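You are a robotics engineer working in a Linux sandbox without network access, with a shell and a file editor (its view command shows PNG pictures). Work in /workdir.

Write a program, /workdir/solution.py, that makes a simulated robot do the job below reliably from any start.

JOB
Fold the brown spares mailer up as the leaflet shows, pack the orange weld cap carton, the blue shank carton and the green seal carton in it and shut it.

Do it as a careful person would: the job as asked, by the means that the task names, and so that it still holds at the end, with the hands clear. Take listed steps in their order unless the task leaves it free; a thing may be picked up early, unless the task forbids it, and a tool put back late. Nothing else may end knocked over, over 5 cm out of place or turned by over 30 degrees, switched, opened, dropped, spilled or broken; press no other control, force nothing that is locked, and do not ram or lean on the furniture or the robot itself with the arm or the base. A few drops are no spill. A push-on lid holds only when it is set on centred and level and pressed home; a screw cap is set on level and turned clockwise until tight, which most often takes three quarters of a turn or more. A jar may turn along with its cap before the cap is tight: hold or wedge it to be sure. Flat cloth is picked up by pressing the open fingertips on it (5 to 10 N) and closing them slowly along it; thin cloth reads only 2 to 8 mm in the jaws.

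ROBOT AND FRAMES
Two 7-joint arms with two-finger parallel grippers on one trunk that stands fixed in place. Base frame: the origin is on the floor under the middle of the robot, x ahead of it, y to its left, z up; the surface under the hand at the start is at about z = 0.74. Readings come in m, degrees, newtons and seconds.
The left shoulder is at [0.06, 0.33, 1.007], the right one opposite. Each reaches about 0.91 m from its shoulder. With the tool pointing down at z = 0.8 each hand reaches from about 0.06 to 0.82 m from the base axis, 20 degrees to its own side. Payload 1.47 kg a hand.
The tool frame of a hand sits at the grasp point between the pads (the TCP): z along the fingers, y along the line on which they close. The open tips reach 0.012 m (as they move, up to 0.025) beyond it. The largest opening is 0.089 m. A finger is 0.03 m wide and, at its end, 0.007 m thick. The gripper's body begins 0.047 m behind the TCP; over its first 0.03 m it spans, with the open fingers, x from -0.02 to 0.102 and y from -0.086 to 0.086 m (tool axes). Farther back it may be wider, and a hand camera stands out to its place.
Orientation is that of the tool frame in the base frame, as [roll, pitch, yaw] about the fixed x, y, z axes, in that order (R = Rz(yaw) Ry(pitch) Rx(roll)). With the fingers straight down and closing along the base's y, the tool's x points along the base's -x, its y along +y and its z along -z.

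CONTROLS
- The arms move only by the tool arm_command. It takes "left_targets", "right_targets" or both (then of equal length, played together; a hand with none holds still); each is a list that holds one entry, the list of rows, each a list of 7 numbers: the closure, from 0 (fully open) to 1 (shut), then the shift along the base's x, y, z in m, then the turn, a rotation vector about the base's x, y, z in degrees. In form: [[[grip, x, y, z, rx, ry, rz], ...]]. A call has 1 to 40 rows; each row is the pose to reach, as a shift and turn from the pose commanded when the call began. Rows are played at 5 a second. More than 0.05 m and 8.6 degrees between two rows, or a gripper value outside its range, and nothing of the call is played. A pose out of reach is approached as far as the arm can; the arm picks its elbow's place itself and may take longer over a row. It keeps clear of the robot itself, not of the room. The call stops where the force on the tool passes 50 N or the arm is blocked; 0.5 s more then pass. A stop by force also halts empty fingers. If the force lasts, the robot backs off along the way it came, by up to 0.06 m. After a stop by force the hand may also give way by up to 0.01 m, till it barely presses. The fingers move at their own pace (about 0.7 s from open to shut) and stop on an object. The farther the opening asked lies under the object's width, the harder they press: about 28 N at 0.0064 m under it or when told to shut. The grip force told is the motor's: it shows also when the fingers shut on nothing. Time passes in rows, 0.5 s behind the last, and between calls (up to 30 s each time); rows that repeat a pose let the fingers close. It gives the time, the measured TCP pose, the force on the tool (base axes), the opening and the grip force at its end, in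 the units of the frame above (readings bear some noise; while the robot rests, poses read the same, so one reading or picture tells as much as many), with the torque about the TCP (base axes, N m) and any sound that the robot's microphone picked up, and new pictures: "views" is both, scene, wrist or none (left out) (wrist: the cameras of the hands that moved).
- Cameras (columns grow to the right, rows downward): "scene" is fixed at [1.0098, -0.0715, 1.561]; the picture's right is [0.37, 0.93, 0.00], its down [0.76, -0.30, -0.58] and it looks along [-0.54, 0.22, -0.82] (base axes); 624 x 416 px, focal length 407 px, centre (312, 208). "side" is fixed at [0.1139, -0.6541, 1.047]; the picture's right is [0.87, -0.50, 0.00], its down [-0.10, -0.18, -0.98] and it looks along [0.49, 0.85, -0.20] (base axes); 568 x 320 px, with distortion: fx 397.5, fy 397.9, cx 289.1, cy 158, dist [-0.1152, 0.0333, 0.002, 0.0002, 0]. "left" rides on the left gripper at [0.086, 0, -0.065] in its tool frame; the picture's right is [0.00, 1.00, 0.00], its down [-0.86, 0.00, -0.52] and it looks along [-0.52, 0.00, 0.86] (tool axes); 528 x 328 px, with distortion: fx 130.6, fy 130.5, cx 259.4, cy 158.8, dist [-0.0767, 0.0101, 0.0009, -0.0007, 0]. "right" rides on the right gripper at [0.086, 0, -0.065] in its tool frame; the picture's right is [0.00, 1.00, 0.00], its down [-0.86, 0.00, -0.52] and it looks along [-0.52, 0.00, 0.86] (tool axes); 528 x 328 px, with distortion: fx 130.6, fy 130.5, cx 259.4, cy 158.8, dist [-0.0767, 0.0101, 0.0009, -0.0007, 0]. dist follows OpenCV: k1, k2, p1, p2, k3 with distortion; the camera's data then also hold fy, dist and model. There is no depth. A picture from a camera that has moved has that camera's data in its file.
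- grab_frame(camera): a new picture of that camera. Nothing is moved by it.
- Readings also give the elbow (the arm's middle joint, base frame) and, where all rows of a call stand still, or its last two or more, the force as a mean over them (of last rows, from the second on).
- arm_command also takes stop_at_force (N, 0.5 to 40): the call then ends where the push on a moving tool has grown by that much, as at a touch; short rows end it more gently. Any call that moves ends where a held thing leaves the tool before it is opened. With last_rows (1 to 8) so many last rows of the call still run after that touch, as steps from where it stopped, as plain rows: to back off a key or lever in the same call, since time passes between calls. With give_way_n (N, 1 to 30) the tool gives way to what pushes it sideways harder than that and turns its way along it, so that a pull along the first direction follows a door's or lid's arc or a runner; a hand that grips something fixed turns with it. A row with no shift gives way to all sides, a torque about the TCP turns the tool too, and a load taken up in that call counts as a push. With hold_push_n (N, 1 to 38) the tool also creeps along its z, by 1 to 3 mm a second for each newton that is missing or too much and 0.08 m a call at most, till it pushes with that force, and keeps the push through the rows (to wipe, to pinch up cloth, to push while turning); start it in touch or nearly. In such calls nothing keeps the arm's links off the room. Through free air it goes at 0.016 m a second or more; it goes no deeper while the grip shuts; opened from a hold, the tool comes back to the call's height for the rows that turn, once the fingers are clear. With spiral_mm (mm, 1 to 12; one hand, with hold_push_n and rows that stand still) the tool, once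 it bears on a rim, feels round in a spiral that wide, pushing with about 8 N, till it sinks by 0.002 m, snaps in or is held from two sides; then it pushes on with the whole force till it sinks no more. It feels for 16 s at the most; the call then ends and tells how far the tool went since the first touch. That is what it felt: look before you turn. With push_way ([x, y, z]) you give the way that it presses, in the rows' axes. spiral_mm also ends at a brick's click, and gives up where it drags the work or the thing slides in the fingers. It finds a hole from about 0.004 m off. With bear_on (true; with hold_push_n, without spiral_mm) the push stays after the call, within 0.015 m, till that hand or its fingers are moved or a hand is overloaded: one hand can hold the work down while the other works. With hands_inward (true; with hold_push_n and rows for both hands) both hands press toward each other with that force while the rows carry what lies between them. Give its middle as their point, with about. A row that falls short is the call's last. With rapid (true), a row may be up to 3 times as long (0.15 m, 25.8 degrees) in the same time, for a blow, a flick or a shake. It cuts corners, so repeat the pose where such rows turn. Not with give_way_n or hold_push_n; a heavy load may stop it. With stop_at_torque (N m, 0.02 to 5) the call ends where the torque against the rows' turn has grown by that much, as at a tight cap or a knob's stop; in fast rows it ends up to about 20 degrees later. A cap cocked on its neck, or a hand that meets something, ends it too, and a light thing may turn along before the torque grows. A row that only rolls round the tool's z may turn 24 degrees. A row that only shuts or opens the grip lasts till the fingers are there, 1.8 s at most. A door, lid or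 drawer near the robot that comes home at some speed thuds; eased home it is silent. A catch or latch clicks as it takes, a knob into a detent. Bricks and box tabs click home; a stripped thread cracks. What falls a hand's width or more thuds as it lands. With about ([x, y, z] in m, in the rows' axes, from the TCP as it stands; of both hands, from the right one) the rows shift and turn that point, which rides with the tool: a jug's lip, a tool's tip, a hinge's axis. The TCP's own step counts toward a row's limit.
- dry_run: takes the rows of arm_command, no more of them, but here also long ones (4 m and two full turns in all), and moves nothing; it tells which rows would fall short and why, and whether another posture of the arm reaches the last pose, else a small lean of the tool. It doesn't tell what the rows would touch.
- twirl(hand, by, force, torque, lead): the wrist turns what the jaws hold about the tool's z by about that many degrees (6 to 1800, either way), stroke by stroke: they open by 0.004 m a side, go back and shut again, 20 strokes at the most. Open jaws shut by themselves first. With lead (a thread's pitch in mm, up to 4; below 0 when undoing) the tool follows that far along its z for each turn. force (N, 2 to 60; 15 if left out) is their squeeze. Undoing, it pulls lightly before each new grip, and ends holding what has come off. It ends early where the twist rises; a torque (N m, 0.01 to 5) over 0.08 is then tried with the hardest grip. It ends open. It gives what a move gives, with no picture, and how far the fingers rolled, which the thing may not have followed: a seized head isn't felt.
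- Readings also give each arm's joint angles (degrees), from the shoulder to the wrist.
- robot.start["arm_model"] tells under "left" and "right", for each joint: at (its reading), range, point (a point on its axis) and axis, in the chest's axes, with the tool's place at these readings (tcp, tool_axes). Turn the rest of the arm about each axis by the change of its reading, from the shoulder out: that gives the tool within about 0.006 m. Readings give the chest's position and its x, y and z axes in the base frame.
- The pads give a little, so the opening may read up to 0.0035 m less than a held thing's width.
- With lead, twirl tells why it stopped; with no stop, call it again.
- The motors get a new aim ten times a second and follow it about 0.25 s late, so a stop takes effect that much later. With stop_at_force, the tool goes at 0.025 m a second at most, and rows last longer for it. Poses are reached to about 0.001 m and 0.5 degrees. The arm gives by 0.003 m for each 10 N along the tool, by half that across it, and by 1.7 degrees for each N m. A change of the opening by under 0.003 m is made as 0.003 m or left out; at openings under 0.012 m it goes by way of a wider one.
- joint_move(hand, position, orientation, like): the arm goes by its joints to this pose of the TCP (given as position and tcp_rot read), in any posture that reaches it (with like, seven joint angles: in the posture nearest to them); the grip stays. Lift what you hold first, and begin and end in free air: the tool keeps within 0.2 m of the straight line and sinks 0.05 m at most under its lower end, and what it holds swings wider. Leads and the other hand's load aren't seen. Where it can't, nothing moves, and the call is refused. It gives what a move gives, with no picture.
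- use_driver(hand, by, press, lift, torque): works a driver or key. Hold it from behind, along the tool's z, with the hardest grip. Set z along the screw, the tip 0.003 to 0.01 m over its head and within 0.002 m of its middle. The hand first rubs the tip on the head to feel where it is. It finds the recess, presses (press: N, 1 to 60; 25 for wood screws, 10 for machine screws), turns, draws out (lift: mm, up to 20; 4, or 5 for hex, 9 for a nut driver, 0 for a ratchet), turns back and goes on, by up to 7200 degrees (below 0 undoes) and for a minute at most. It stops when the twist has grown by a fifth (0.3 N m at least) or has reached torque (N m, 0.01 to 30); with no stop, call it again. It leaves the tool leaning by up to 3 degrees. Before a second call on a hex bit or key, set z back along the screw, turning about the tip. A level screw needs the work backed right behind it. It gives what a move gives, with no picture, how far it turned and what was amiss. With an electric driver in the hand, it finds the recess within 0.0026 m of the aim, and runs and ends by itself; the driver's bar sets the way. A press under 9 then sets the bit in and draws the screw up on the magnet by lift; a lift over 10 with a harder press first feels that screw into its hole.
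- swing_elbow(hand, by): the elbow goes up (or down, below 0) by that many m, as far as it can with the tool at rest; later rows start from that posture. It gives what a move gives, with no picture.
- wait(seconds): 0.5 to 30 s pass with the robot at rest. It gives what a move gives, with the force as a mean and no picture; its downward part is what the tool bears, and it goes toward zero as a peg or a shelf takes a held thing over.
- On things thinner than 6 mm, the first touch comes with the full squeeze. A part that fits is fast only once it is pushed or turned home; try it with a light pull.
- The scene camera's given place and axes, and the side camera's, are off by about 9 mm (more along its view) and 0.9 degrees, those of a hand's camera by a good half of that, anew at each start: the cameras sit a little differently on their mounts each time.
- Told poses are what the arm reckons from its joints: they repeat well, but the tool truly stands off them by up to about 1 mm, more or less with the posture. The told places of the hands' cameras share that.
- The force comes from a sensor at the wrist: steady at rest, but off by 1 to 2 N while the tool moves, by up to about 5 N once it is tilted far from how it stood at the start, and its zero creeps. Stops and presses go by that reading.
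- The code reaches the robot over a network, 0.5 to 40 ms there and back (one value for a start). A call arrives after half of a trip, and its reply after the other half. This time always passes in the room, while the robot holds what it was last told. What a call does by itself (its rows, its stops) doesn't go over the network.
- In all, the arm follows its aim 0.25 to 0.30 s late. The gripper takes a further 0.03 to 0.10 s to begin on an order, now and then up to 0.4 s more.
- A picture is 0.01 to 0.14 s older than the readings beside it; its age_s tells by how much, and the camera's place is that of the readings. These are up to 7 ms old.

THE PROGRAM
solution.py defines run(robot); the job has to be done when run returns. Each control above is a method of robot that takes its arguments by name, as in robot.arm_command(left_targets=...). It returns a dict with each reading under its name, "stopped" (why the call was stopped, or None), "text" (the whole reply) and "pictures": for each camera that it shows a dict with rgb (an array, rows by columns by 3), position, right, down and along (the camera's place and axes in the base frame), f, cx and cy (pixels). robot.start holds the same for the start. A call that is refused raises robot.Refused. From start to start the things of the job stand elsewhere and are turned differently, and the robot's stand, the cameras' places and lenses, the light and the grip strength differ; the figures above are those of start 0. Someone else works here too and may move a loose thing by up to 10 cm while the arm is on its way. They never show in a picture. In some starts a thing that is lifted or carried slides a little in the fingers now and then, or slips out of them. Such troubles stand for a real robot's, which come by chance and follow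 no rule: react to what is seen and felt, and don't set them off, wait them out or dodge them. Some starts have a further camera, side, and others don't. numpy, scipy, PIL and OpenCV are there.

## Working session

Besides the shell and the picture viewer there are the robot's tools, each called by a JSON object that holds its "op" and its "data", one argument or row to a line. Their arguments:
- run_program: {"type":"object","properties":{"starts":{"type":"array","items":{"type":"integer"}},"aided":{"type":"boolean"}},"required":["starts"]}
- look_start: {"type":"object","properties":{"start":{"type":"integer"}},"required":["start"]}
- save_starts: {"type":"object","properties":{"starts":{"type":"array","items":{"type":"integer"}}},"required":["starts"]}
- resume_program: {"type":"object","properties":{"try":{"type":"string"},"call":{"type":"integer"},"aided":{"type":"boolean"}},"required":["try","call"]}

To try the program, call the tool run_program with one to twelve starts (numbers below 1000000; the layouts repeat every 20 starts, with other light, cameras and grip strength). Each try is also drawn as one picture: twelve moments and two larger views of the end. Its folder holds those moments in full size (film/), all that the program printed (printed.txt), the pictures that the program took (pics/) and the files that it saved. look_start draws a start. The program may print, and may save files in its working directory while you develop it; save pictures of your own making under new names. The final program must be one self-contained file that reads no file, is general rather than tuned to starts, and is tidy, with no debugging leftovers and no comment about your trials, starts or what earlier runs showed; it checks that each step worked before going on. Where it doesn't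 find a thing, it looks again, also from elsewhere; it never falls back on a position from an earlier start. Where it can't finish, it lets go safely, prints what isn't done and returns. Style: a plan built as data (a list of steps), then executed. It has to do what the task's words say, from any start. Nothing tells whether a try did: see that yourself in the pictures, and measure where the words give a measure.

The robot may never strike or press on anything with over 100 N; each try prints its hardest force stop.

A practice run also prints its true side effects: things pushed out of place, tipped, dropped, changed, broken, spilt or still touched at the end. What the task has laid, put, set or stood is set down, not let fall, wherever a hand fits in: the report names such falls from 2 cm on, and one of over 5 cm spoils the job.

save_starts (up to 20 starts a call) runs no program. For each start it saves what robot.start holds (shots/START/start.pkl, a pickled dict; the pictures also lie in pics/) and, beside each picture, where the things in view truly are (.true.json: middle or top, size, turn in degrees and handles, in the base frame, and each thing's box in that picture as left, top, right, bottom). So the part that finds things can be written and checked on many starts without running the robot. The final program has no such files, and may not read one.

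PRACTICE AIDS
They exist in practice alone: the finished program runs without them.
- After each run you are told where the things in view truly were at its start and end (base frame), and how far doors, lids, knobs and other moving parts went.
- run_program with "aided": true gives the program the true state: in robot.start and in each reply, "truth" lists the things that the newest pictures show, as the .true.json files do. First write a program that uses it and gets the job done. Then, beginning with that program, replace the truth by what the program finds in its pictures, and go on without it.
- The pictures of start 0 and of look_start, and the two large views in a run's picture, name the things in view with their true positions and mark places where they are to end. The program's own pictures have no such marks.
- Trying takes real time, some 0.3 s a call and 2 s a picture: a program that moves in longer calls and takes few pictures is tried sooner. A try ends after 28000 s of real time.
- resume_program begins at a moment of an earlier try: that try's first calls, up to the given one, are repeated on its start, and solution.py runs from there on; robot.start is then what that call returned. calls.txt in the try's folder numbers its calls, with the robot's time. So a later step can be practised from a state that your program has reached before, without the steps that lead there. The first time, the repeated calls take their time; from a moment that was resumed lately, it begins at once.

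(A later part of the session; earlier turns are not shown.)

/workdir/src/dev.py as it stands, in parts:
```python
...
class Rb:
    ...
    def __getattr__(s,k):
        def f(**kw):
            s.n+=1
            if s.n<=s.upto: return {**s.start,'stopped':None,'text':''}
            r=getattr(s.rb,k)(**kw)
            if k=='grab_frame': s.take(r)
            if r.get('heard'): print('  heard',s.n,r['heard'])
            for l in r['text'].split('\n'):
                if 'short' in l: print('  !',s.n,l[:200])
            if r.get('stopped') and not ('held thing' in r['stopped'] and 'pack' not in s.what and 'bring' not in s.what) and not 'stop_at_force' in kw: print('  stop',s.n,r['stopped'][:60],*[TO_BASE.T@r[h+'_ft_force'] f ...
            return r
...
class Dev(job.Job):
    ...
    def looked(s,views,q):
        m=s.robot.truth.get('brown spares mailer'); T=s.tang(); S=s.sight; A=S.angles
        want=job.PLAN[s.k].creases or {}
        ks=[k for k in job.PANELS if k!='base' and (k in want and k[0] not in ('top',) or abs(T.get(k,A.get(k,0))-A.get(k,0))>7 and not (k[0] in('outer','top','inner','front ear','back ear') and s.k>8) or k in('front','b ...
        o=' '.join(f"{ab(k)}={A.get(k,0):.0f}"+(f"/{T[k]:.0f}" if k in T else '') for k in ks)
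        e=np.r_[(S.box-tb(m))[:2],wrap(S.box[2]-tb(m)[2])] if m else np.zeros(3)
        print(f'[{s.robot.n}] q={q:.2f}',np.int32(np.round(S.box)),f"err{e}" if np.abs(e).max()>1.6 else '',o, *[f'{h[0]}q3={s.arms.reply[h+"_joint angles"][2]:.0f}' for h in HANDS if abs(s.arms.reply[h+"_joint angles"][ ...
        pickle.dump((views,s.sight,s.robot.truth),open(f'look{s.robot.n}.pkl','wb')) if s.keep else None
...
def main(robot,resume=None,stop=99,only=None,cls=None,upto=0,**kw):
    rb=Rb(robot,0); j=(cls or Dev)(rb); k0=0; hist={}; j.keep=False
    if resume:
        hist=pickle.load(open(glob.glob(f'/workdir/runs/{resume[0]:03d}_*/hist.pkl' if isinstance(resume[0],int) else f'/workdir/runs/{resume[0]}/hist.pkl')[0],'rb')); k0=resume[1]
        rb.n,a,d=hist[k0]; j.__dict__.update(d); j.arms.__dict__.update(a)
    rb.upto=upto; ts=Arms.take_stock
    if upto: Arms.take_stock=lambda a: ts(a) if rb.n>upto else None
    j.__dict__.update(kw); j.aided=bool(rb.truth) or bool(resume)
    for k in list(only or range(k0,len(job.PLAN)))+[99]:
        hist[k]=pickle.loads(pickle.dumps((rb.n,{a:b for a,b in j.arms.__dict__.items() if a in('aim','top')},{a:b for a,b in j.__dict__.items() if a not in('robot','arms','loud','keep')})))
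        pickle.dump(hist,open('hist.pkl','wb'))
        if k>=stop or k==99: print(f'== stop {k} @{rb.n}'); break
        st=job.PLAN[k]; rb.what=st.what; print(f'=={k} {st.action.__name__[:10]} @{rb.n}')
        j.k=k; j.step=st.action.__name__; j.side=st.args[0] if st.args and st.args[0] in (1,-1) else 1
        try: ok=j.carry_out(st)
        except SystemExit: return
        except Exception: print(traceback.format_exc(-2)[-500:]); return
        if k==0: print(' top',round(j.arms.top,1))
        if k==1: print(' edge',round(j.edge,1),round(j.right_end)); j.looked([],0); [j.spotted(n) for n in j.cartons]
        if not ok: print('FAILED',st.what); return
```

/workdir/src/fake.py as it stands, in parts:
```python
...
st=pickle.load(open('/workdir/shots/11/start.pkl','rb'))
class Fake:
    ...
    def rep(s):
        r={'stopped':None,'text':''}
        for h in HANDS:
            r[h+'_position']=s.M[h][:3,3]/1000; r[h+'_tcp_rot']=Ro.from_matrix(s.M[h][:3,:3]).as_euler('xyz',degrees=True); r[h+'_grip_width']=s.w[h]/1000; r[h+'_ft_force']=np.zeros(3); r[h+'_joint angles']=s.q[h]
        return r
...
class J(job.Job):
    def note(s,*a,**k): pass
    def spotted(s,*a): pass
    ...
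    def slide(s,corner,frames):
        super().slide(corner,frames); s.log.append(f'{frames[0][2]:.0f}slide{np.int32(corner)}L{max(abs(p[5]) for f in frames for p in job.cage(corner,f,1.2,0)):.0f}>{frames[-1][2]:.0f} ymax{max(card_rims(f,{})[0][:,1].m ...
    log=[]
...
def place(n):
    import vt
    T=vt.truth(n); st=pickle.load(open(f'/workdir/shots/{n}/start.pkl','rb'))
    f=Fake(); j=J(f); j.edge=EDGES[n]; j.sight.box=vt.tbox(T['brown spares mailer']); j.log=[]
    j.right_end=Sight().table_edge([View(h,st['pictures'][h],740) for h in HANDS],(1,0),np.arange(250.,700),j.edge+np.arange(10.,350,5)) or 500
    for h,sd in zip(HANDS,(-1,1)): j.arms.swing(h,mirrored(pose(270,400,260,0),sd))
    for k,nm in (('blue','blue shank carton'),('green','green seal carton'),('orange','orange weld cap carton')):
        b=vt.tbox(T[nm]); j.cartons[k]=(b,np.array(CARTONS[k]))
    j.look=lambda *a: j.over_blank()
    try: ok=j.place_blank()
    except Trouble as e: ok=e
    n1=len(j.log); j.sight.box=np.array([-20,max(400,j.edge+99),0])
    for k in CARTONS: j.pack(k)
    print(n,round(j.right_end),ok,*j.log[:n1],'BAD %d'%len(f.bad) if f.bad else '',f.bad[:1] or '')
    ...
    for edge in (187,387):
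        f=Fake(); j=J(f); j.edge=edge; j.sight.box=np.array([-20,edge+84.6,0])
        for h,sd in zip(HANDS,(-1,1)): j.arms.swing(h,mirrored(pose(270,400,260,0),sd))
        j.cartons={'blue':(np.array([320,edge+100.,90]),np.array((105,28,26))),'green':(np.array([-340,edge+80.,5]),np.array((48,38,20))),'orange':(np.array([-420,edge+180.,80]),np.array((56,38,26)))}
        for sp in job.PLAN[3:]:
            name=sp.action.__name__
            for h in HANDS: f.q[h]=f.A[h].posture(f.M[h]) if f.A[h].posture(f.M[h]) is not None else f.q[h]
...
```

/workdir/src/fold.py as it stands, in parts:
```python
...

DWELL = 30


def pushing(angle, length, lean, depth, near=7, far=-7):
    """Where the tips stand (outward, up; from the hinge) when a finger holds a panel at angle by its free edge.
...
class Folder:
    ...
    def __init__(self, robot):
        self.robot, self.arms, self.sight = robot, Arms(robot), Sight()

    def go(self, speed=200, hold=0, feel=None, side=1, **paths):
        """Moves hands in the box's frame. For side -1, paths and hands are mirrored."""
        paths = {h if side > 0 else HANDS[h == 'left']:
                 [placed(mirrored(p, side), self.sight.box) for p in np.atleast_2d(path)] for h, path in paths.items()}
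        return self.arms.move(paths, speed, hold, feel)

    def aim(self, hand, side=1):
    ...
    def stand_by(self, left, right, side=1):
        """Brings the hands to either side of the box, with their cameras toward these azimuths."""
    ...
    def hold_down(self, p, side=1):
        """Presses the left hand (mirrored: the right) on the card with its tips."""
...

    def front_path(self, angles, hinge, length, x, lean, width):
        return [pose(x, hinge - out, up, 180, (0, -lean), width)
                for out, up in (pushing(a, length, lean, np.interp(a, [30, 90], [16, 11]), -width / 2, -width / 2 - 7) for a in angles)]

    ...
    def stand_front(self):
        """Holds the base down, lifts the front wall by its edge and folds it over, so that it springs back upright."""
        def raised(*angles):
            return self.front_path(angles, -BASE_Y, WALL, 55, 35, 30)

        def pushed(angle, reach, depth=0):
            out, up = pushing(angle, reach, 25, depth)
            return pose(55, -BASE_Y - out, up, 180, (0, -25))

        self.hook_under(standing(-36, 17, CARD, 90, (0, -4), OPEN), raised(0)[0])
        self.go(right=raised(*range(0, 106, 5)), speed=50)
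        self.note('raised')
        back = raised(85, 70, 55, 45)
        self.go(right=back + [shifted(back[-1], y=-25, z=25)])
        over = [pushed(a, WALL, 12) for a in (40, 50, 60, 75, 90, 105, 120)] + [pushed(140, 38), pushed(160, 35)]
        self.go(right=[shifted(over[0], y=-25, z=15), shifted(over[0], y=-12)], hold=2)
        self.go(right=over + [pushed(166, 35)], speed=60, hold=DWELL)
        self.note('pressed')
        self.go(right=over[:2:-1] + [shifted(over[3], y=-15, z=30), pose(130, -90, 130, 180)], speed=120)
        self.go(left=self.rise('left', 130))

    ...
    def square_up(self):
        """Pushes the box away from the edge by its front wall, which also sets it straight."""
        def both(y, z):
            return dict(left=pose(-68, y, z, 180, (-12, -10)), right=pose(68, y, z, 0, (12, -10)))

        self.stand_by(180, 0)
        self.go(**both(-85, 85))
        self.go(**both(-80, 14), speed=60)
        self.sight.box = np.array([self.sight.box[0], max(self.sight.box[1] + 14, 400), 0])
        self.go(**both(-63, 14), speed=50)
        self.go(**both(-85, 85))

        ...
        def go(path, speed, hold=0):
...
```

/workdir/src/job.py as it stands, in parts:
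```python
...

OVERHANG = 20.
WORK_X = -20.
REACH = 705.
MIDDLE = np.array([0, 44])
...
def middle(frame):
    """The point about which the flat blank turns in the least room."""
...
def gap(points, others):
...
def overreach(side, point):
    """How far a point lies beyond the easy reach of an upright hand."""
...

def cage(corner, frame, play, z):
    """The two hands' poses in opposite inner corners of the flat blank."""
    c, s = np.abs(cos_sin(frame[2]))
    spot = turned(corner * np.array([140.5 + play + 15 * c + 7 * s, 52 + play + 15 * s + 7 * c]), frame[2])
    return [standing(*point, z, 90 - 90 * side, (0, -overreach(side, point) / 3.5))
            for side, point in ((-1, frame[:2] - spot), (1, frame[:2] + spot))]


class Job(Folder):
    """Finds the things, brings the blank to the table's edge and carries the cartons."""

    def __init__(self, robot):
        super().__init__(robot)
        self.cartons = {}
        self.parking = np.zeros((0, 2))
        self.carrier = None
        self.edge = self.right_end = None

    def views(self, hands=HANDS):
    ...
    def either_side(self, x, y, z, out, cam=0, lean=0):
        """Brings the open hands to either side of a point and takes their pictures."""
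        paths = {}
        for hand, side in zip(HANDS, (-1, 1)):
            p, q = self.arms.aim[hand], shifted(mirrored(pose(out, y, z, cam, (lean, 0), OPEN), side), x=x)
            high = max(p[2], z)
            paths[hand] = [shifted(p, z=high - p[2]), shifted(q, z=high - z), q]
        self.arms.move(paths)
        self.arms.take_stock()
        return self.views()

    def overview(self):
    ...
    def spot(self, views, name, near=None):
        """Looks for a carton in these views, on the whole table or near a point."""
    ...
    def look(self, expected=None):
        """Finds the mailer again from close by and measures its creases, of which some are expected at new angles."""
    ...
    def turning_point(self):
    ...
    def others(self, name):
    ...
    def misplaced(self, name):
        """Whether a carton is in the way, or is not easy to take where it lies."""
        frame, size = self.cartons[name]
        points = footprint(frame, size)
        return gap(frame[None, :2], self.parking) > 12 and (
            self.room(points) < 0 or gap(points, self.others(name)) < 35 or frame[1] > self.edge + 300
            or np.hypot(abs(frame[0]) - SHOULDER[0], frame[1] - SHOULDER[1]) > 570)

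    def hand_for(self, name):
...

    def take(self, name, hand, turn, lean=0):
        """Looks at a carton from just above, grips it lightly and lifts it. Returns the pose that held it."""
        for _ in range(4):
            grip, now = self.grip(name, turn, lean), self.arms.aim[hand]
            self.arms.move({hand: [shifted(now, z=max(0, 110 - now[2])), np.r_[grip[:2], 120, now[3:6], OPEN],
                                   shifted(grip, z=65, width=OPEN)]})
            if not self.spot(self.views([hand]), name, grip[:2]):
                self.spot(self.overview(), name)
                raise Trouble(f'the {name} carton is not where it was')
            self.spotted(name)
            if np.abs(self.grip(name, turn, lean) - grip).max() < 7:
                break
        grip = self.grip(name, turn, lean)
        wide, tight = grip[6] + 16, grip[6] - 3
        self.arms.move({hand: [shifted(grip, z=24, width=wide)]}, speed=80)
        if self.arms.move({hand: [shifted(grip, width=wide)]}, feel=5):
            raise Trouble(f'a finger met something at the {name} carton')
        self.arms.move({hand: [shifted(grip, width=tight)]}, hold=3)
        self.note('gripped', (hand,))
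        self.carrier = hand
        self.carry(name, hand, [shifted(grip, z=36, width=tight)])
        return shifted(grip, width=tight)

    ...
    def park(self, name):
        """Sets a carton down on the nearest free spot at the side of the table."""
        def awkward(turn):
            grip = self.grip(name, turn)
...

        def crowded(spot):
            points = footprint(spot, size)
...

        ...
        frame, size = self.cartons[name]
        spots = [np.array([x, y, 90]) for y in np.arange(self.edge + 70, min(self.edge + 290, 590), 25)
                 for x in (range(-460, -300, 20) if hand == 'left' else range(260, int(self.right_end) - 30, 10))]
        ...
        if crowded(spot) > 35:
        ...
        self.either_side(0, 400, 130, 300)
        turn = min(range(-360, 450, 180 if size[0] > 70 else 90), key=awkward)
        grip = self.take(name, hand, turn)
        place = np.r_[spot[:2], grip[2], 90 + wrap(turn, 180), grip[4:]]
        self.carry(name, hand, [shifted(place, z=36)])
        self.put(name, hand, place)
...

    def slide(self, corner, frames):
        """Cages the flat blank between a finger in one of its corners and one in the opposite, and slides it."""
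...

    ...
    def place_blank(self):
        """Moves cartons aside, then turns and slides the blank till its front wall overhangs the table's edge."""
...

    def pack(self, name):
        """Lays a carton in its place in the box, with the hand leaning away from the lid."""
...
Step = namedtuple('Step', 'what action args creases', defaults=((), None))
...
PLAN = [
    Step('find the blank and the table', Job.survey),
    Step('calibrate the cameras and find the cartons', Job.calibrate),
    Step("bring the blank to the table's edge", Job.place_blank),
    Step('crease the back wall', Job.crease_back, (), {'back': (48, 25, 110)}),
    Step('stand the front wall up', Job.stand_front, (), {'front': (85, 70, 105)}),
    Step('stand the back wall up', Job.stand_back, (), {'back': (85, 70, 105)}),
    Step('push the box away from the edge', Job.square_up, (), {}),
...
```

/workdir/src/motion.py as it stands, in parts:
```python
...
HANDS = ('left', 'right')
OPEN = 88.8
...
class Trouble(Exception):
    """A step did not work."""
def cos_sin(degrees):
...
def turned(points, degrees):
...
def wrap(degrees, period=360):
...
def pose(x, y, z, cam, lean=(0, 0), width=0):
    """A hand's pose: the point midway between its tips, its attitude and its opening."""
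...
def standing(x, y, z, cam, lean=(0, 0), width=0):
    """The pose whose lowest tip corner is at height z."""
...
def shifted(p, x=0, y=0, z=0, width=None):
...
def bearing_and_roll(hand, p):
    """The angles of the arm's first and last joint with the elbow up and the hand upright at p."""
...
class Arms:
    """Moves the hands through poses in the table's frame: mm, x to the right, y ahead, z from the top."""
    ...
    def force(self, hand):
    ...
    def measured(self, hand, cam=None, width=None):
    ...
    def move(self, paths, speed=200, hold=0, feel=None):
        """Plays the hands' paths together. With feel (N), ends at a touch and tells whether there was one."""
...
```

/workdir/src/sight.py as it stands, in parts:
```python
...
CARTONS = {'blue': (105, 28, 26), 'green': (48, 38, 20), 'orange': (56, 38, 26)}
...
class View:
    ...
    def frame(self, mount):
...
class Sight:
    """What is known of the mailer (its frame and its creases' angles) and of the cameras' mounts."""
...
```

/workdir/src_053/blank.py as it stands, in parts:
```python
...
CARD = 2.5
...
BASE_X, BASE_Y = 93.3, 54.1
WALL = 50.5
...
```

```bash
cd /workdir && python3 - <<'E'
s=open('src/job.py').read()
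old=s[s.index("    def take(self"):s.index("        wide, tight")]
new='''    def awkward(self, name, hand, turn, lean):
        """Twist of the wrist, turn from where the hand is, a finger on a neighbour, the camera near the leaflet."""
        grip = self.grip(name, turn, lean)
        fingers = grip[:2] + turned([(x, y * (grip[6] / 2 + 14)) for x in (-15, 15) for y in (-1, 1)], grip[3])
        roll = abs(bearing_and_roll(hand, grip)[1])
        return (roll + 20 * max(0, roll - 150) + abs(grip[3] - self.arms.aim[hand][3]) / 5
                + 500 * (gap(fingers, self.others(name)) < 14)
                + 3 * max(0, grip[1] + (112 + 1.7 * lean) * cos_sin(grip[3])[1] - self.edge - 390))

    def take(self, name, hand, turns, lean=0):
        """Looks at a carton from just above, grips it lightly and lifts it. Returns the pose that held it."""
        height = 65
        for _ in range(5):
            turn = min(turns, key=lambda t: self.awkward(name, hand, t, lean))
            grip, now = self.grip(name, turn, lean), self.arms.aim[hand]
            self.arms.move({hand: [shifted(now, z=max(0, 110 - now[2])), np.r_[grip[:2], 120, now[3:6], OPEN],
                                   shifted(grip, z=height, width=OPEN)]})
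            if self.spot(self.views([hand]), name, grip[:2]):
                self.spotted(name)
                if np.abs(self.grip(name, turn, lean) - grip).max() < 7:
                    break
            elif height == 65:
                height = 100
            else:
                self.spot(self.overview(), name)
                raise Trouble(f'the {name} carton is not where it was')
        else:
            raise Trouble(f'the {name} carton is not seen well')
        grip = self.grip(name, turn, lean)
'''
s=s.replace(old,new)
old=s[s.index("        def awkward(turn):"):s.index("        def crowded")]
s=s.replace(old,'')
s=s.replace('''        turn = min(range(-360, 450, 180 if size[0] > 70 else 90), key=awkward)
        grip = self.take(name, hand, turn)
        place = np.r_[spot[:2], grip[2], 90 + wrap(turn, 180), grip[4:]]
''','''        grip = self.take(name, hand, range(-540, 541, 180 if size[0] > 70 else 90))
        place = np.r_[spot[:2], grip[2], 90 + wrap(round(grip[3] - self.cartons[name][0][2]), 180), grip[4:]]
''')
s=s.replace('''        frame, size = self.cartons[name]
        across = size[0] > 70
        turn = wrap(frame[2] - 90 * across, 180) + 90 - frame[2]
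        self.stand_by(180, 0)
        grip = self.take(name, hand, round(turn), 0 if across else 20)
''','''        across = CARTONS[name][0] > 70
        self.stand_by(180, 0)
        grip = self.take(name, hand, range(-540 if across else -450, 541, 180), 0 if across else 20)
''')
s=s.replace("frame[1] > self.edge + 300","frame[1] > self.edge + 250").replace("min(self.edge + 290, 590)","min(self.edge + 275, 590)")
s=s.replace("paths[hand] = [shifted(p, z=high - p[2]), shifted(q, z=high - z), q]","paths[hand] = [shifted(p, z=max(0, min(high, 130) - p[2])), shifted(q, z=high - z), q]")
open('src/job.py','w').write(s)
s=open('src/fold.py').read()
s=s.replace("180, (-12, -10)), right=pose(68, y, z, 0, (12, -10)))","180, (-5, 0)), right=pose(68, y, z, 0, (5, 0)))")
s=s.replace("""        self.go(**both(-85, 85))
        self.go(**both(-80, 14), speed=60)
""","""        self.go(**both(-86, 85))
        self.go(**both(-86, 14), speed=60)
""").replace("""both(-63, 14), speed=50)
        self.go(**both(-85, 85))""","""both(-69, 14), speed=50)
        self.go(**both(-86, 85))""")
open('src/fold.py','w').write(s)
E
cd src;  python3 fake.py square_up crease_back stand_front;  python3 fake.py place 2>&1 | sed 's/[-0-9]*slide.*ymax[0-9]*//' | cut -c1-200; sed -n 1,66p clear.py
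```

```text
187 crease_back l: q4 120..173 q5 -0..19 q6 43..72 q7 16..106 r: q4 134..174 q5 -70..13 q6 36..72 q7 -65..115  
187 stand_front l: q4 150..173 q5 -11..13 q6 15..58 q7 16..106 r: q4 157..171 q5 -70..13 q6 25..58 q7 -65..115  
187 square_up l: q4 150..173 q5 -0..15 q6 19..58 q7 97..148 r: q4 147..170 q5 -0..15 q6 18..55 q7 103..152  
0 381 True blue>[280 582] green>[-400  482] orange>[-460  582]   
1 367 True blue>[280 482] green>[-340  582] orange>[-440  582]   
2 382 True orange>[-340  482]   
3 473 True blue>[360 307] green>[-340  457]   
4 420 True blue>[280 382] orange>[-420  532]   
5 496 True green>[-340  457]   
6 469 True green>[-340  582] orange>[-340  407]   
7 429 True orange>[-340  432]   
8 421 True blue>[280 332]   
9 390 True blue>[280 582] green>[-340  457]   
10 439 True blue>[290 557] green>[-440  582] orange>[-340  507]   
11 468 True green>[-360  557]   
12 381 True blue>[280 332] green>[-340  382]   
13 381 True blue>[280 357]   
14 478 True blue>[310 557] green>[-340  407] orange>[-360  557]   
15 444 True blue>[280 332] green>[-340  457] orange>[-440  507]   
16 483 True green>[-340  532] orange>[-440  582]   
17 420 True orange>[-420  582]   
18 383 True blue>[280 557] green>[-340  482] orange>[-340  357]   
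19 379 True blue>[280 507]   
"""offline clearance between gripper and panels"""
from blank import *
np.set_printoptions(precision=1,suppress=True,linewidth=200)
def _box(x0,x1,y0,y1,h0,h1,step=4):
    g=[np.linspace(a,b,max(2,int(abs(b-a)/step)+2)) for a,b in((x0,x1),(y0,y1),(h0,h1))]
    P=np.stack(np.meshgrid(*g,indexing='ij'),-1); m=np.ones(P.shape[:3],bool); m[1:-1,1:-1,1:-1]=False
    return P[m]
def grip_pts(w):
    """tool frame points (x, y, height above tip)"""
    o={}; h=w/2; fl=np.interp(w,[0,45,89],[50,70,82]); d=np.interp(w,[0,45,89],[0,1.5,16.8])
    f=[_box(-15,15,h,h+7,0,10,2),_box(-15,15,h,h+12,10,42,3)]
    for t in np.linspace(0,1,6): f.append(_box(-15,15,h+(12-8)*1+t*(fl-h-16),h+12+t*(fl-h-12),42+20*t,46+20*t,4))
    f.append(_box(-15,15,fl-20,fl,62,100,5))
    f=np.vstack(f); o['fin']=np.vstack([f,f*[1,-1,1]]); 
    o['tip']=o['fin'][o['fin'][:,2]<=42]; o['knuckle']=o['fin'][o['fin'][:,2]>42]; del o['fin']
    o['body']=np.vstack([_box(-26,26,-52,52,72-d,105-d,6),_box(-55,35,-52,52,105-d,145-d,6),_box(-42,42,-42,42,145-d,260-d,8)])
    o['cam']=np.vstack([_box(82,112,-22,22,90-d,120-d,5),_box(35,100,-15,15,115-d,150-d,6)])
    return o
def world(p):
    R=attitude(p[3],p[4:6]); return {k:(v*[1,1,-1])@R.T+p[:3] for k,v in grip_pts(p[6]).items()}
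def pdist(P,poly):
    poly=np.array(poly,float); a=poly; b=np.roll(poly,-1,0); e=b-a
    d=P[:,None,:2]-a; t=np.clip((d*e).sum(-1)/(e*e).sum(-1),0,1); dd=np.linalg.norm(d-t[...,None]*e,axis=-1).min(1)
    cr=e[:,0]*d[...,1]-e[:,1]*d[...,0]; ins=(cr>=0).all(1)|(cr<=0).all(1)
    return np.hypot(np.where(ins,0,dd),P[:,2]-HINGE_Z)-CARD/2
def nm(k): return k if isinstance(k,str) else k[0]+'-+'[k[1]>0]
def clr(p,ang,lim=8,skip=(),extra=()):
    W=world(p); pl=panel_places(ang); o=[]
    for k,(_,_,_,poly) in PANELS.items():
        if k in skip: continue
        R,t=pl[k]
        for part,P in W.items():
            d=pdist((P-t)@R,poly).min()
            if d<lim: o.append(f'{part}/{nm(k)}:{d:.0f}')
    for part,P in W.items():
        if P[:,2].min()<(0 if part=='tip' else lim): o.append(f'{part}/table:{P[:,2].min():.0f}')
        for n,c,s in extra:
            d=np.linalg.norm(np.maximum(np.abs(P-c)-np.array(s)/2,0),axis=1).min()
            if d<lim: o.append(f'{part}/{n}:{d:.0f}')
    return ' '.join(o)
def hh(p,q):
    from scipy.spatial import cKDTree
    return cKDTree(np.vstack(list(world(p).values()))).query(np.vstack(list(world(q).values())))[0].min()
def state(front=84,back=84,lid=0,tuck=0,fe=(0,0),be=(0,0),wing=(0,0),chain=((0,0,0),(0,0,0))):
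    a=dict(front=front,back=back,lid=lid,tuck=tuck)
    for i,s in enumerate((-1,1)):
        a['front ear',s]=fe[i]; a['back ear',s]=be[i]; a['wing',s]=wing[i]
        for n,v in zip(('outer','top','inner'),chain[i]): a[n,s]=v
    return a
def draw(file,items,scale=1.3):
    """items: list of (angles,[poses]); three orthographic views each"""
    rows=[]
    for ang,ps in items:
        pl=panel_places(ang); ims=[]
        for ax in ((0,2),(1,2),(0,1)):
            im=np.full((int(260*scale),int(340*scale),3),255,np.uint8)
            off=np.array([170,20 if ax[1]==2 else 130])
            px=lambda P:np.int32(np.c_[(P[:,ax[0]]+off[0])*scale,im.shape[0]-(P[:,ax[1]]+off[1])*scale])
            for p,c in zip(ps,((200,120,120),(120,190,120))):
                for P in world(p).values():
                    for u in px(P): cv2.circle(im,tuple(map(int,u)),0,c)
            for k,(_,_,_,poly) in PANELS.items():
                R,t=pl[k]; cv2.polylines(im,[px(np.c_[poly,np.full(len(poly),HINGE_Z)]@R.T+t)],True,(20,60,160))
            ims.append(im)
        rows.append(np.hstack(ims))
    cv2.imwrite(file,np.vstack(rows))Traceback (most recent call last):
  File "/workdir/src/fake.py", line 80, in <module>
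    f.reset(); sp.action(j,*sp.args); j.look()
               ~~~~~~~~~^^^^^^^^^^^^
  File "/workdir/src/fold.py", line 187, in roll_side
    self.lock_side(side)
    ~~~~~~~~~~~~~~^^^^^^
  File "/workdir/src/fold.py", line 211, in lock_side
    if self.arms.reply[hand + '_grip_force'] < .8:
       ~~~~~~~~~~~~~~~^^^^^^^^^^^^^^^^^^^^^^
KeyError: 'left_grip_force'
```

```bash
cd /workdir && sed -i "s/r\[h+'_ft_force'\]=np.zeros(3);/r[h+'_ft_force']=np.zeros(3); r[h+'_grip_force']=0;/" src/fake.py && cd src && python3 fake.py x; cat > ex.py <<'E'
from dev import *
from fold import *
from job import *
import dev
print=dev.print
class X(Dev):
    def carry_out(s,st):
        if s.k<2: return super().carry_out(st)
        A=s.arms
        def mv(p,**k):
            try: r=A.move({'right':[p]},**k)
            except Trouble as e: r=str(e)
            print(p,r,A.measured('right'),A.force('right'),[l[:250] for l in A.reply['text'].split('\n') if 'right hand' in l][:2])
        s.either_side(0,400,130,300)
        mv(pose(150,260,100,180)); mv(pose(150,150,60,180)); s.views(['right'])
        mv(pose(150,140,-30,180),feel=4)
        mv(pose(150,140,60,180)); 
        for y in (176,):
            mv(pose(150,y,30,180)); mv(pose(150,y,-9,180),feel=4); mv(pose(150,150,-9,180),feel=4,speed=8); mv(pose(150,200,-9,180),feel=4,speed=8)
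            mv(pose(150,y,-9,180)); mv(pose(150,y,40,180))
        raise SystemExit
E
cd ..; ./X "stop=3"
```

```text
(no output)
```

{"op": "run_program", "data": {
  "starts": [8],
  "aided": true
}}

```text
start 8: the program ran to its end; ended at 68 s after 37 calls; force stops 0; side effects: none; picture: runs/067_start8/film.png
truly, at the start (base frame, m): brown spares mailer middle [0.339, 0.031, 0.741], turned -106.0 degrees; orange weld cap carton middle [0.26, 0.4, 0.753], turned 61.0 degrees; brown spares mailer inside top [0.343, 0.03, 0.743], turned -106.0 degrees; blue shank carton middle [0.33, -0.254, 0.753], turned 153.0 degrees; green seal carton middle [0.405, 0.382, 0.75], turned 154.0 degrees; brown spares mailer right back ear middle [0.382, -0.1, 0.741], turned to 0.0 degrees (shut 90.0, open 0.0); brown spares mailer left inner wall middle [0.388, 0.2, 0.741], turned to 0.0 degrees (shut 90.0, open 0.0); brown spares mailer back wall middle [0.415, 0.009, 0.741], turned to -0.0 degrees (shut 90.0, open 0.0); brown spares mailer right outer wall middle [0.306, -0.083, 0.741], turned to -0.0 degrees (shut 90.0, open 0.0); brown spares mailer right lid wing middle [0.463, -0.11, 0.741], turned to 0.0 degrees (shut 90.0, open 0.0); brown spares mailer right wall top middle [0.297, -0.111, 0.741], turned to 0.0 degrees (shut 90.0, open 0.0); brown spares mailer lid middle [0.49, -0.013, 0.741], turned to -0.0 degrees (shut 90.0, open 0.0); brown spares mailer left wall top middle [0.38, 0.173, 0.741], turned to 0.0 degrees (shut 90.0, open 0.0); brown spares mailer right inner wall middle [0.289, -0.138, 0.741], turned to 0.0 degrees (shut 90.0, open 0.0); brown spares mailer right front ear middle [0.232, -0.056, 0.741], turned to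 -0.0 degrees (shut 90.0, open 0.0); brown spares mailer front wall middle [0.263, 0.053, 0.741], turned to 0.0 degrees (shut 90.0, open 0.0)
truly, at the end (base frame, m): brown spares mailer middle [0.339, 0.031, 0.742], turned -106.0 degrees; orange weld cap carton middle [0.26, 0.4, 0.753], turned 61.0 degrees; brown spares mailer inside top [0.343, 0.03, 0.743], turned -106.0 degrees; blue shank carton middle [0.33, -0.254, 0.753], turned 153.0 degrees; green seal carton middle [0.405, 0.382, 0.75], turned 154.0 degrees; brown spares mailer right front ear middle [0.232, -0.056, 0.742], turned to 0.0 degrees (shut 90.0, open 0.0); brown spares mailer right inner wall middle [0.29, -0.138, 0.742], turned to -0.0 degrees (shut 90.0, open 0.0); brown spares mailer right wall top middle [0.297, -0.111, 0.742], turned to -0.0 degrees (shut 90.0, open 0.0); brown spares mailer right outer wall middle [0.306, -0.083, 0.742], turned to 0.0 degrees (shut 90.0, open 0.0); brown spares mailer left inner wall middle [0.388, 0.2, 0.742], turned to -0.0 degrees (shut 90.0, open 0.0); brown spares mailer left wall top middle [0.38, 0.173, 0.742], turned to -0.0 degrees (shut 90.0, open 0.0); brown spares mailer left outer wall middle [0.372, 0.145, 0.742], turned to 0.0 degrees (shut 90.0, open 0.0); brown spares mailer right back ear middle [0.382, -0.1, 0.742], turned to 0.0 degrees (shut 90.0, open 0.0); brown spares mailer left front ear middle [0.296, 0.162, 0.742], turned to 0.0 degrees (shut 90.0, open 0.0); brown spares mailer front wall middle [0.263, 0.053, 0.742], turned to 0.0 degrees (shut 90.0, open 0.0); brown spares mailer left back ear middle [0.446, 0.118, 0.742], turned to 0.0 degrees (shut 90.0, open 0.0)
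truly, parts that move: brown spares mailer right back ear turns from 90 (shut) to 0 (open) degrees: 0 at the start, 0 to 0 on the way, 0 at the end; brown spares mailer left inner wall turns from 90 (shut) to 0 (open) degrees: 0 at the start, 0 to 0 on the way, -0 at the end; brown spares mailer back wall turns from 90 (shut) to 0 (open) degrees: -0 at the start, -0 to -0 on the way, -0 at the end; brown spares mailer right outer wall turns from 90 (shut) to 0 (open) degrees: -0 at the start, -0 to -0 on the way, 0 at the end; brown spares mailer right lid wing turns from 90 (shut) to 0 (open) degrees: 0 at the start, 0 to 0 on the way, 0 at the end; brown spares mailer right wall top turns from 90 (shut) to 0 (open) degrees: 0 at the start, 0 to 0 on the way, -0 at the end; brown spares mailer lid turns from 90 (shut) to 0 (open) degrees: -0 at the start, -0 to -0 on the way, 0 at the end; brown spares mailer left wall top turns from 90 (shut) to 0 (open) degrees: 0 at the start, 0 to 0 on the way, -0 at the end
```

```bash
cd /workdir && cat $(ls -d runs/* | tail -1)/log.txt | sed 's/  */ /g'; ls $(ls -d runs/* | tail -1)/pics/*.png | tail -2
```

```text
==0 survey @0
 top 740.6
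==1 calibrate @11
 edge 185.9 429
[23] q=0.00 [-31 339 -16] 
[23] blue [254 332 62] 
[23] green [-382 405 64] 
[23] orange [-400 259 150] 
==2 place_blan @23
[150. 260. 100. 180. 0. 0. 0.] False [150.1 259.1 99.6 179.9 -0. -0. 0. ] [-0.2 0. 0.4] []
[150. 150. 60. 180. 0. 0. 0.] False [150.4 149.7 59.3 179.8 -0. -0.2 0. ] [ 0.2 -0.3 0. ] []
 ! 30 right hand out of reach, approached as far as the arm can: row 2 (row 2: the arm would meet the robot's body; short by 0.004 m and 0.0 degrees)
[150. 140. -30. 180. 0. 0. 0.] a pose is out of reach [149.6 143.2 3.6 180.1 -0. 0.2 0. ] [-0.2 0. 0.2] ["right hand out of reach, approached as far as the arm can: row 2 (row 2: the arm would meet the robot's body; short by 0.004 m and 0.0 degrees)"]
[150. 140. 60. 180. 0. 0. 0.] False [150.7 139.7 60.7 180.2 0.3 0.1 0. ] [-0.2 -0.1 0.2] []
[150. 176. 30. 180. 0. 0. 0.] False [150.6 176.4 29.5 180.1 -0.1 0.3 0. ] [ 0. -0.1 0.2] []
 ! 33 right hand out of reach, approached as far as the arm can: row 1 (row 1: the arm would meet the robot's body; short by 0.004 m and 0.0 degrees)
[150. 176. -9. 180. 0. 0. 0.] a pose is out of reach [150.6 176.1 -5.5 180.1 -0. 0.2 0. ] [0. 0. 0.2] ["right hand out of reach, approached as far as the arm can: row 1 (row 1: the arm would meet the robot's body; short by 0.004 m and 0.0 degrees)"]
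 ! 34 right hand out of reach, approached as far as the arm can: row 3 (row 3: the arm would meet the robot's body; short by 0.004 m and 0.0 degrees)
[150. 150. -9. 180. 0. 0. 0.] a pose is out of reach [150.6 176.1 -5.3 180.1 0.1 0.2 0. ] [-0.1 0. 0.3] ["right hand out of reach, approached as far as the arm can: row 3 (row 3: the arm would meet the robot's body; short by 0.004 m and 0.0 degrees)"]
[150. 200. -9. 180. 0. 0. 0.] True [150.8 178.7 -6.3 180.1 0.1 0.2 0. ] [ 0. -0.8 0.4] ["stopped in row 5 (right hand): the force on the tool changed by as much as was asked; the commanded pose now lies on the row's line, as far along as the tool got"]
[150. 176. -9. 180. 0. 0. 0.] False [150.3 178. -7.3 179.6 -0.1 -0.3 0. ] [-0.2 -0.2 0.2] []
[150. 176. 40. 180. 0. 0. 0.] False [149.8 177.1 41.6 179.6 0.1 -0.3 0. ] [ 0.1 -0.2 0. ] []
runs/067_start8/pics/033_right.png
runs/067_start8/pics/037_right.png
```

View /workdir/shots/8/pics/000_scene.png

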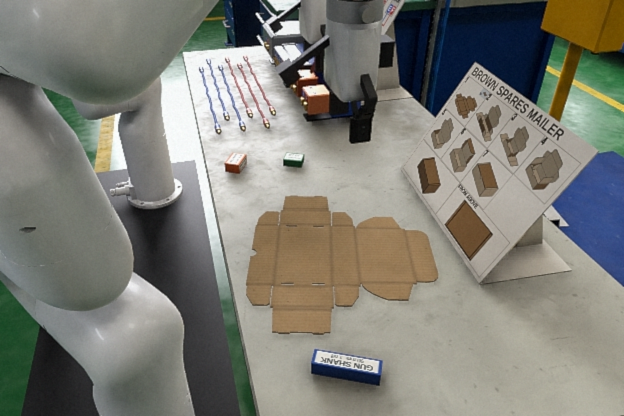

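View /workdir/runs/067_start8/pics/037_right.png

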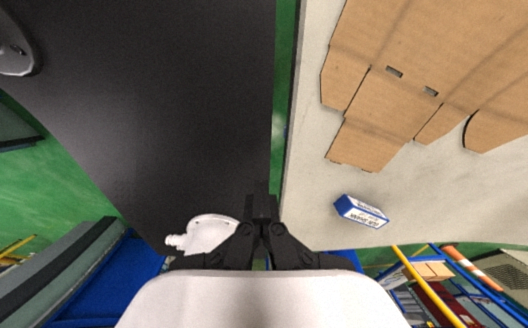

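```bash
cd /workdir
python3 - <<'E'
s=open('src/job.py').read()
old=s[s.index("def cage("):s.index("class Job")]
new='''def cage(corners, frame, play, z):
    """The two hands' poses with their shut fingers in two inner corners of the flat blank."""
    c, s = np.abs(cos_sin(frame[2]))
    spots = frame[:2] + turned(corners + np.sign(corners) * [play + 15 * c + 7 * s, play + 15 * s + 7 * c], frame[2])
    return [standing(*spot, z, 90 - 90 * side, (0, -overreach(side, spot) / 3.5)) for side, spot in zip((-1, 1), spots)]


'''
s=s.replace(old,new)
s=s.replace("OVERHANG = 20.\n","")
s=s.replace("self.edge = self.right_end = None","self.right_end = None")
old=s[s.index("    def slide("):s.index("    def pack(")]
new='''    def slide(self, corners, frames):
        """Sets a finger on the table in each of two inner corners of the flat blank, and slides it through the frames."""
        def go(stations, speed, feel=None):
            return self.arms.move(dict(zip(HANDS, zip(*[cage(corners, *s) for s in stations]))), speed, feel=feel)

        first, last = frames[0], frames[-1]
        go([(first, 12, 100), (first, 12, 32)], 200)
        if go([(first, 12, 5)], 25, feel=5):
            raise Trouble('a finger met something beside the blank')
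        go([(first, 10, -2.2), (first, 1.2, -2.2)], 20)
        go([(frame, 1.2, -2.2) for frame in frames], 35)
        go([(last, 6, 1), (last, 8, 70)], 100)
        self.sight.box = last

    def stroke(self, diagonal, goal):
        """The way toward the goal with the fingers on one diagonal of the blank: its drawbacks, corners and frames."""
        def off_table(frame, pairs, play, margin):
            return max(0, self.edge + margin - min(p[1] for pair in pairs for p in cage(pair, frame, play, 0)))

        box = self.sight.box
        line = wrap(box[2] + 21 * diagonal, 180)
        end = np.clip(0, box[2] - line - 65, box[2] - line + 65)
        corners = np.outer([-1, 1], [140.5, 52 * diagonal]) * np.sign(cos_sin(box[2] + 21 * diagonal)[0])
        centre = self.turning_point() if abs(box[2]) > 15 else middle(goal)
        frames = [np.array([*(centre - turned(MIDDLE, a)), a]) for a in np.linspace(box[2], end, int(abs(box[2] - end) / 5) + 2)]
        frames = [f + [0, off_table(f, [corners, corners * [1, -1]] if end else [corners], 1.2, 17), 0] for f in frames]
        lean = max(abs(p[5]) for p in cage(corners, box, 12, 0))
        unsafe = off_table(box, [corners], 12, 0) > 0 or abs(line) > 85
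        return (unsafe, lean > 10, abs(end), abs(line) > 40, -diagonal * box[2]), corners, [box] + frames + [goal] * int(end == 0)

    def at_edge(self, fold):
        """Moves cartons aside, turns and slides the blank till its front wall overhangs the table's edge, and folds."""
        goal = np.array([WORK_X, self.edge + BASE_Y + WALL - (6 if self.cramped else 20), 0])
        for _ in range(12):
            views = self.look()
            box = self.sight.box
            if np.all(np.abs(box - goal + [0, HOOK_X * np.radians(box[2]), 0]) < [15, 1.8 if self.cramped else 4, 2]):
                return fold(self)
            for name, (frame, _) in self.cartons.items():
                if self.misplaced(name):
                    self.spot(views, name, frame[:2])
            in_the_way = [name for name in CARTONS if self.misplaced(name)]
            if in_the_way:
                self.park(in_the_way[0])
            elif np.all(np.abs(box - goal) < [15, 40, 5]):
                behind = np.sign(box[1] - goal[1])
                self.slide(np.array([[-146, 49.8 * behind], [146, 49.8 * behind]]), [box, np.array([box[0], goal[1], 0])])
            else:
                self.slide(*min((self.stroke(diagonal, goal + [0, 8, 0]) for diagonal in (1, -1)), key=lambda s: s[0])[1:])
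        raise Trouble("the blank does not come to the table's edge")

'''
s=s.replace(old,new)
old=s[s.index('''    Step("bring the blank'''):s.index("    Step('stand the back wall up'")]
new='''    Step('crease the back wall', Job.at_edge, (Job.crease_back,), {'back': (40, 25, 110)}),
    Step('stand the front wall up', Job.at_edge, (Job.stand_front,), {'front': (85, 70, 105)}),
'''
s=s.replace(old,new)
open('src/job.py','w').write(s)

s=open('src/fold.py').read()
s=s.replace("DWELL = 30\n","DWELL = 30\nHOOK_X = 55.\nSTAND_Y = 160.\n")
s=s.replace("""        self.robot, self.arms, self.sight = robot, Arms(robot), Sight()
""","""        self.robot, self.arms, self.sight = robot, Arms(robot), Sight()
        self.edge = None

    @property
    def cramped(self):
        \"\"\"Whether only a steep finger fits between the table's edge and the robot's stand.\"\"\"
        return self.edge < STAND_Y + 62
""")
old=s[s.index("    def front_path("):s.index("        over = [pushed(a, WALL, 12)")]
new='''    def bearing(self, angle, hinge, length):
        """The pose in which the nearer finger bears the free edge of the card, turned up by angle about y = hinge."""
        steep, wide = (self.cramped * np.interp(length * np.radians(angle), rise, [1, 0]) for rise in ([3, 24], [24, 42]))
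        lean, width = 35 - 20 * steep, 30 + 36 * wide
        out, up = pushing(angle, length, lean, np.interp(angle, [30, 90], [16, 11]) - 3 * steep, -width / 2, -width / 2 - 7)
        return pose(HOOK_X, hinge - out + 2.5 * steep, up, 180, (0, -lean), width)

    def way_under(self):
        """The way from above to under the edge that overhangs the table."""
        steps = [(-12, 50), (-11.4, 10.6), (-6.4, 10.1), (-3, 0), (0, 0)] if self.cramped else [(-22, 50), (-18, -2), (0, -1)]
        return [shifted(self.bearing(0, -BASE_Y, WALL), y=y, z=z) for y, z in steps]

    def hook_under(self, holder):
        """The left hand holds the card down, the right gets a finger under the front wall's edge."""
        way = self.way_under()
        self.stand_by(90, 180)
        self.go(left=shifted(holder, z=70), right=[pose(150, -60, 90, 180), way[0]])
        self.hold_down(holder)
        self.go(right=way[1:], speed=15 if self.cramped else 60)
        self.note('hooked')

    def crease_back(self):
        """Holds the back wall down and tips the base up by its overhanging front edge."""
        def tipped(*angles):
            return [self.bearing(a, BASE_Y, 2 * BASE_Y + WALL) for a in angles]

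        holder = standing(-30, 73, CARD, 90, (0, 28), OPEN)
        self.hook_under(holder)
        self.go(right=tipped(*range(0, 17, 2)), speed=30)
        self.note('lifted')
        self.go(right=tipped(*range(20, 89, 4)), speed=100)
        self.note('tipped')
        self.go(right=tipped(*range(84, 35, -6)))
        self.go(left=[shifted(holder, z=30), pose(-30, 85, 120, 90, (0, 5), OPEN)])
        self.note('holder off')
        self.go(right=tipped(32, 26, 20), speed=100)
        self.go(right=tipped(*range(16, 0, -2)) + self.way_under()[-2::-1], speed=40)

    def stand_front(self):
        """Holds the base down, lifts the front wall by its edge and folds it over, so that it springs back upright."""
        def raised(*angles):
            return [self.bearing(a, -BASE_Y, WALL) for a in angles]

        def pushed(angle, reach, depth=0):
            out, up = pushing(angle, reach, 25, depth)
            return pose(HOOK_X, -BASE_Y - out, up, 180, (0, -25))

        self.hook_under(standing(-36, 17, CARD, 90, (0, -4), OPEN))
        self.go(right=raised(*range(0, 106, 5)), speed=30)
        self.note('raised')
        back = raised(85, 70, 55, 48)
        self.go(right=back + [shifted(back[-1], y=-25, z=25)])
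'''
s=s.replace(old,new)
open('src/fold.py','w').write(s)

s=open('src/fake.py').read()
s=s.replace("    try: ok=j.place_blank()","    try: ok=j.at_edge(lambda j: True)").replace("slide{np.int32(corner)}L","slide L")
s=s.replace("for sp in job.PLAN[3:]:\n            name=sp.action.__name__","for sp in job.PLAN[2:]:\n            if sp.action is job.Job.at_edge: sp=sp._replace(action=sp.args[0],args=())\n            name=sp.action.__name__")
s=s.replace("np.array([-20,edge+84.6,0])","np.array([-20,edge+(98.6 if edge<200 else 84.6),0])")
open('src/fake.py','w').write(s)
s=open('src/dev.py').read()
s=s.replace("s.k>8","s.k>7").replace("s.k in(8,10)","s.k in(7,9)").replace("s.k>10","s.k>9").replace("'bring' not in s.what","'crease' not in s.what")
s=s.replace("j.step=st.action.__name__;","j.step=(st.args[0] if st.action is job.Job.at_edge else st.action).__name__;").replace("print(f'=={k} {st.action.__name__[:10]} @{rb.n}')\n        j.k=k;","j.k=k;").replace("        try: ok=j.carry_out(st)","        print(f'=={k} {j.step[:10]} @{rb.n}')\n        try: ok=j.carry_out(st)")
open('src/dev.py','w').write(s)
E
cd src; python3 fake.py crease_back stand_front;  python3 fake.py place 2>&1 | grep -c True; python3 fake.py place 2>&1 | tail -2; cd ..;  ./D "keep=True,loud=('hooked','lifted','raised','pinch','stroked','top')"
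```

```text
187 crease_back l: q4 117..170 q5 -0..18 q6 43..72 q7 15..106 r: q4 134..169 q5 -67..13 q6 18..72 q7 -66..114  
187 stand_front l: q4 149..171 q5 -11..13 q6 16..55 q7 15..106 r: q4 156..168 q5 -68..13 q6 18..57 q7 -66..114  
387 crease_back l: q4 66..138 q5 -0..15 q6 42..90 q7 8..100 r: q4 130..153 q5 -95..14 q6 20..72 q7 -76..104  
387 stand_front l: q4 120..137 q5 -5..15 q6 26..46 q7 8..98 r: q4 134..152 q5 -95..14 q6 16..50 q7 -76..104  
20
18 383 True blue>[280 557] green>[-340  482] orange>[-340  357] -28slide L0>0 ymax368 0slide L0>0 ymax339  
19 379 True blue>[280 507] 53slide L0>0 ymax368 0slide L0>0 ymax339  
```

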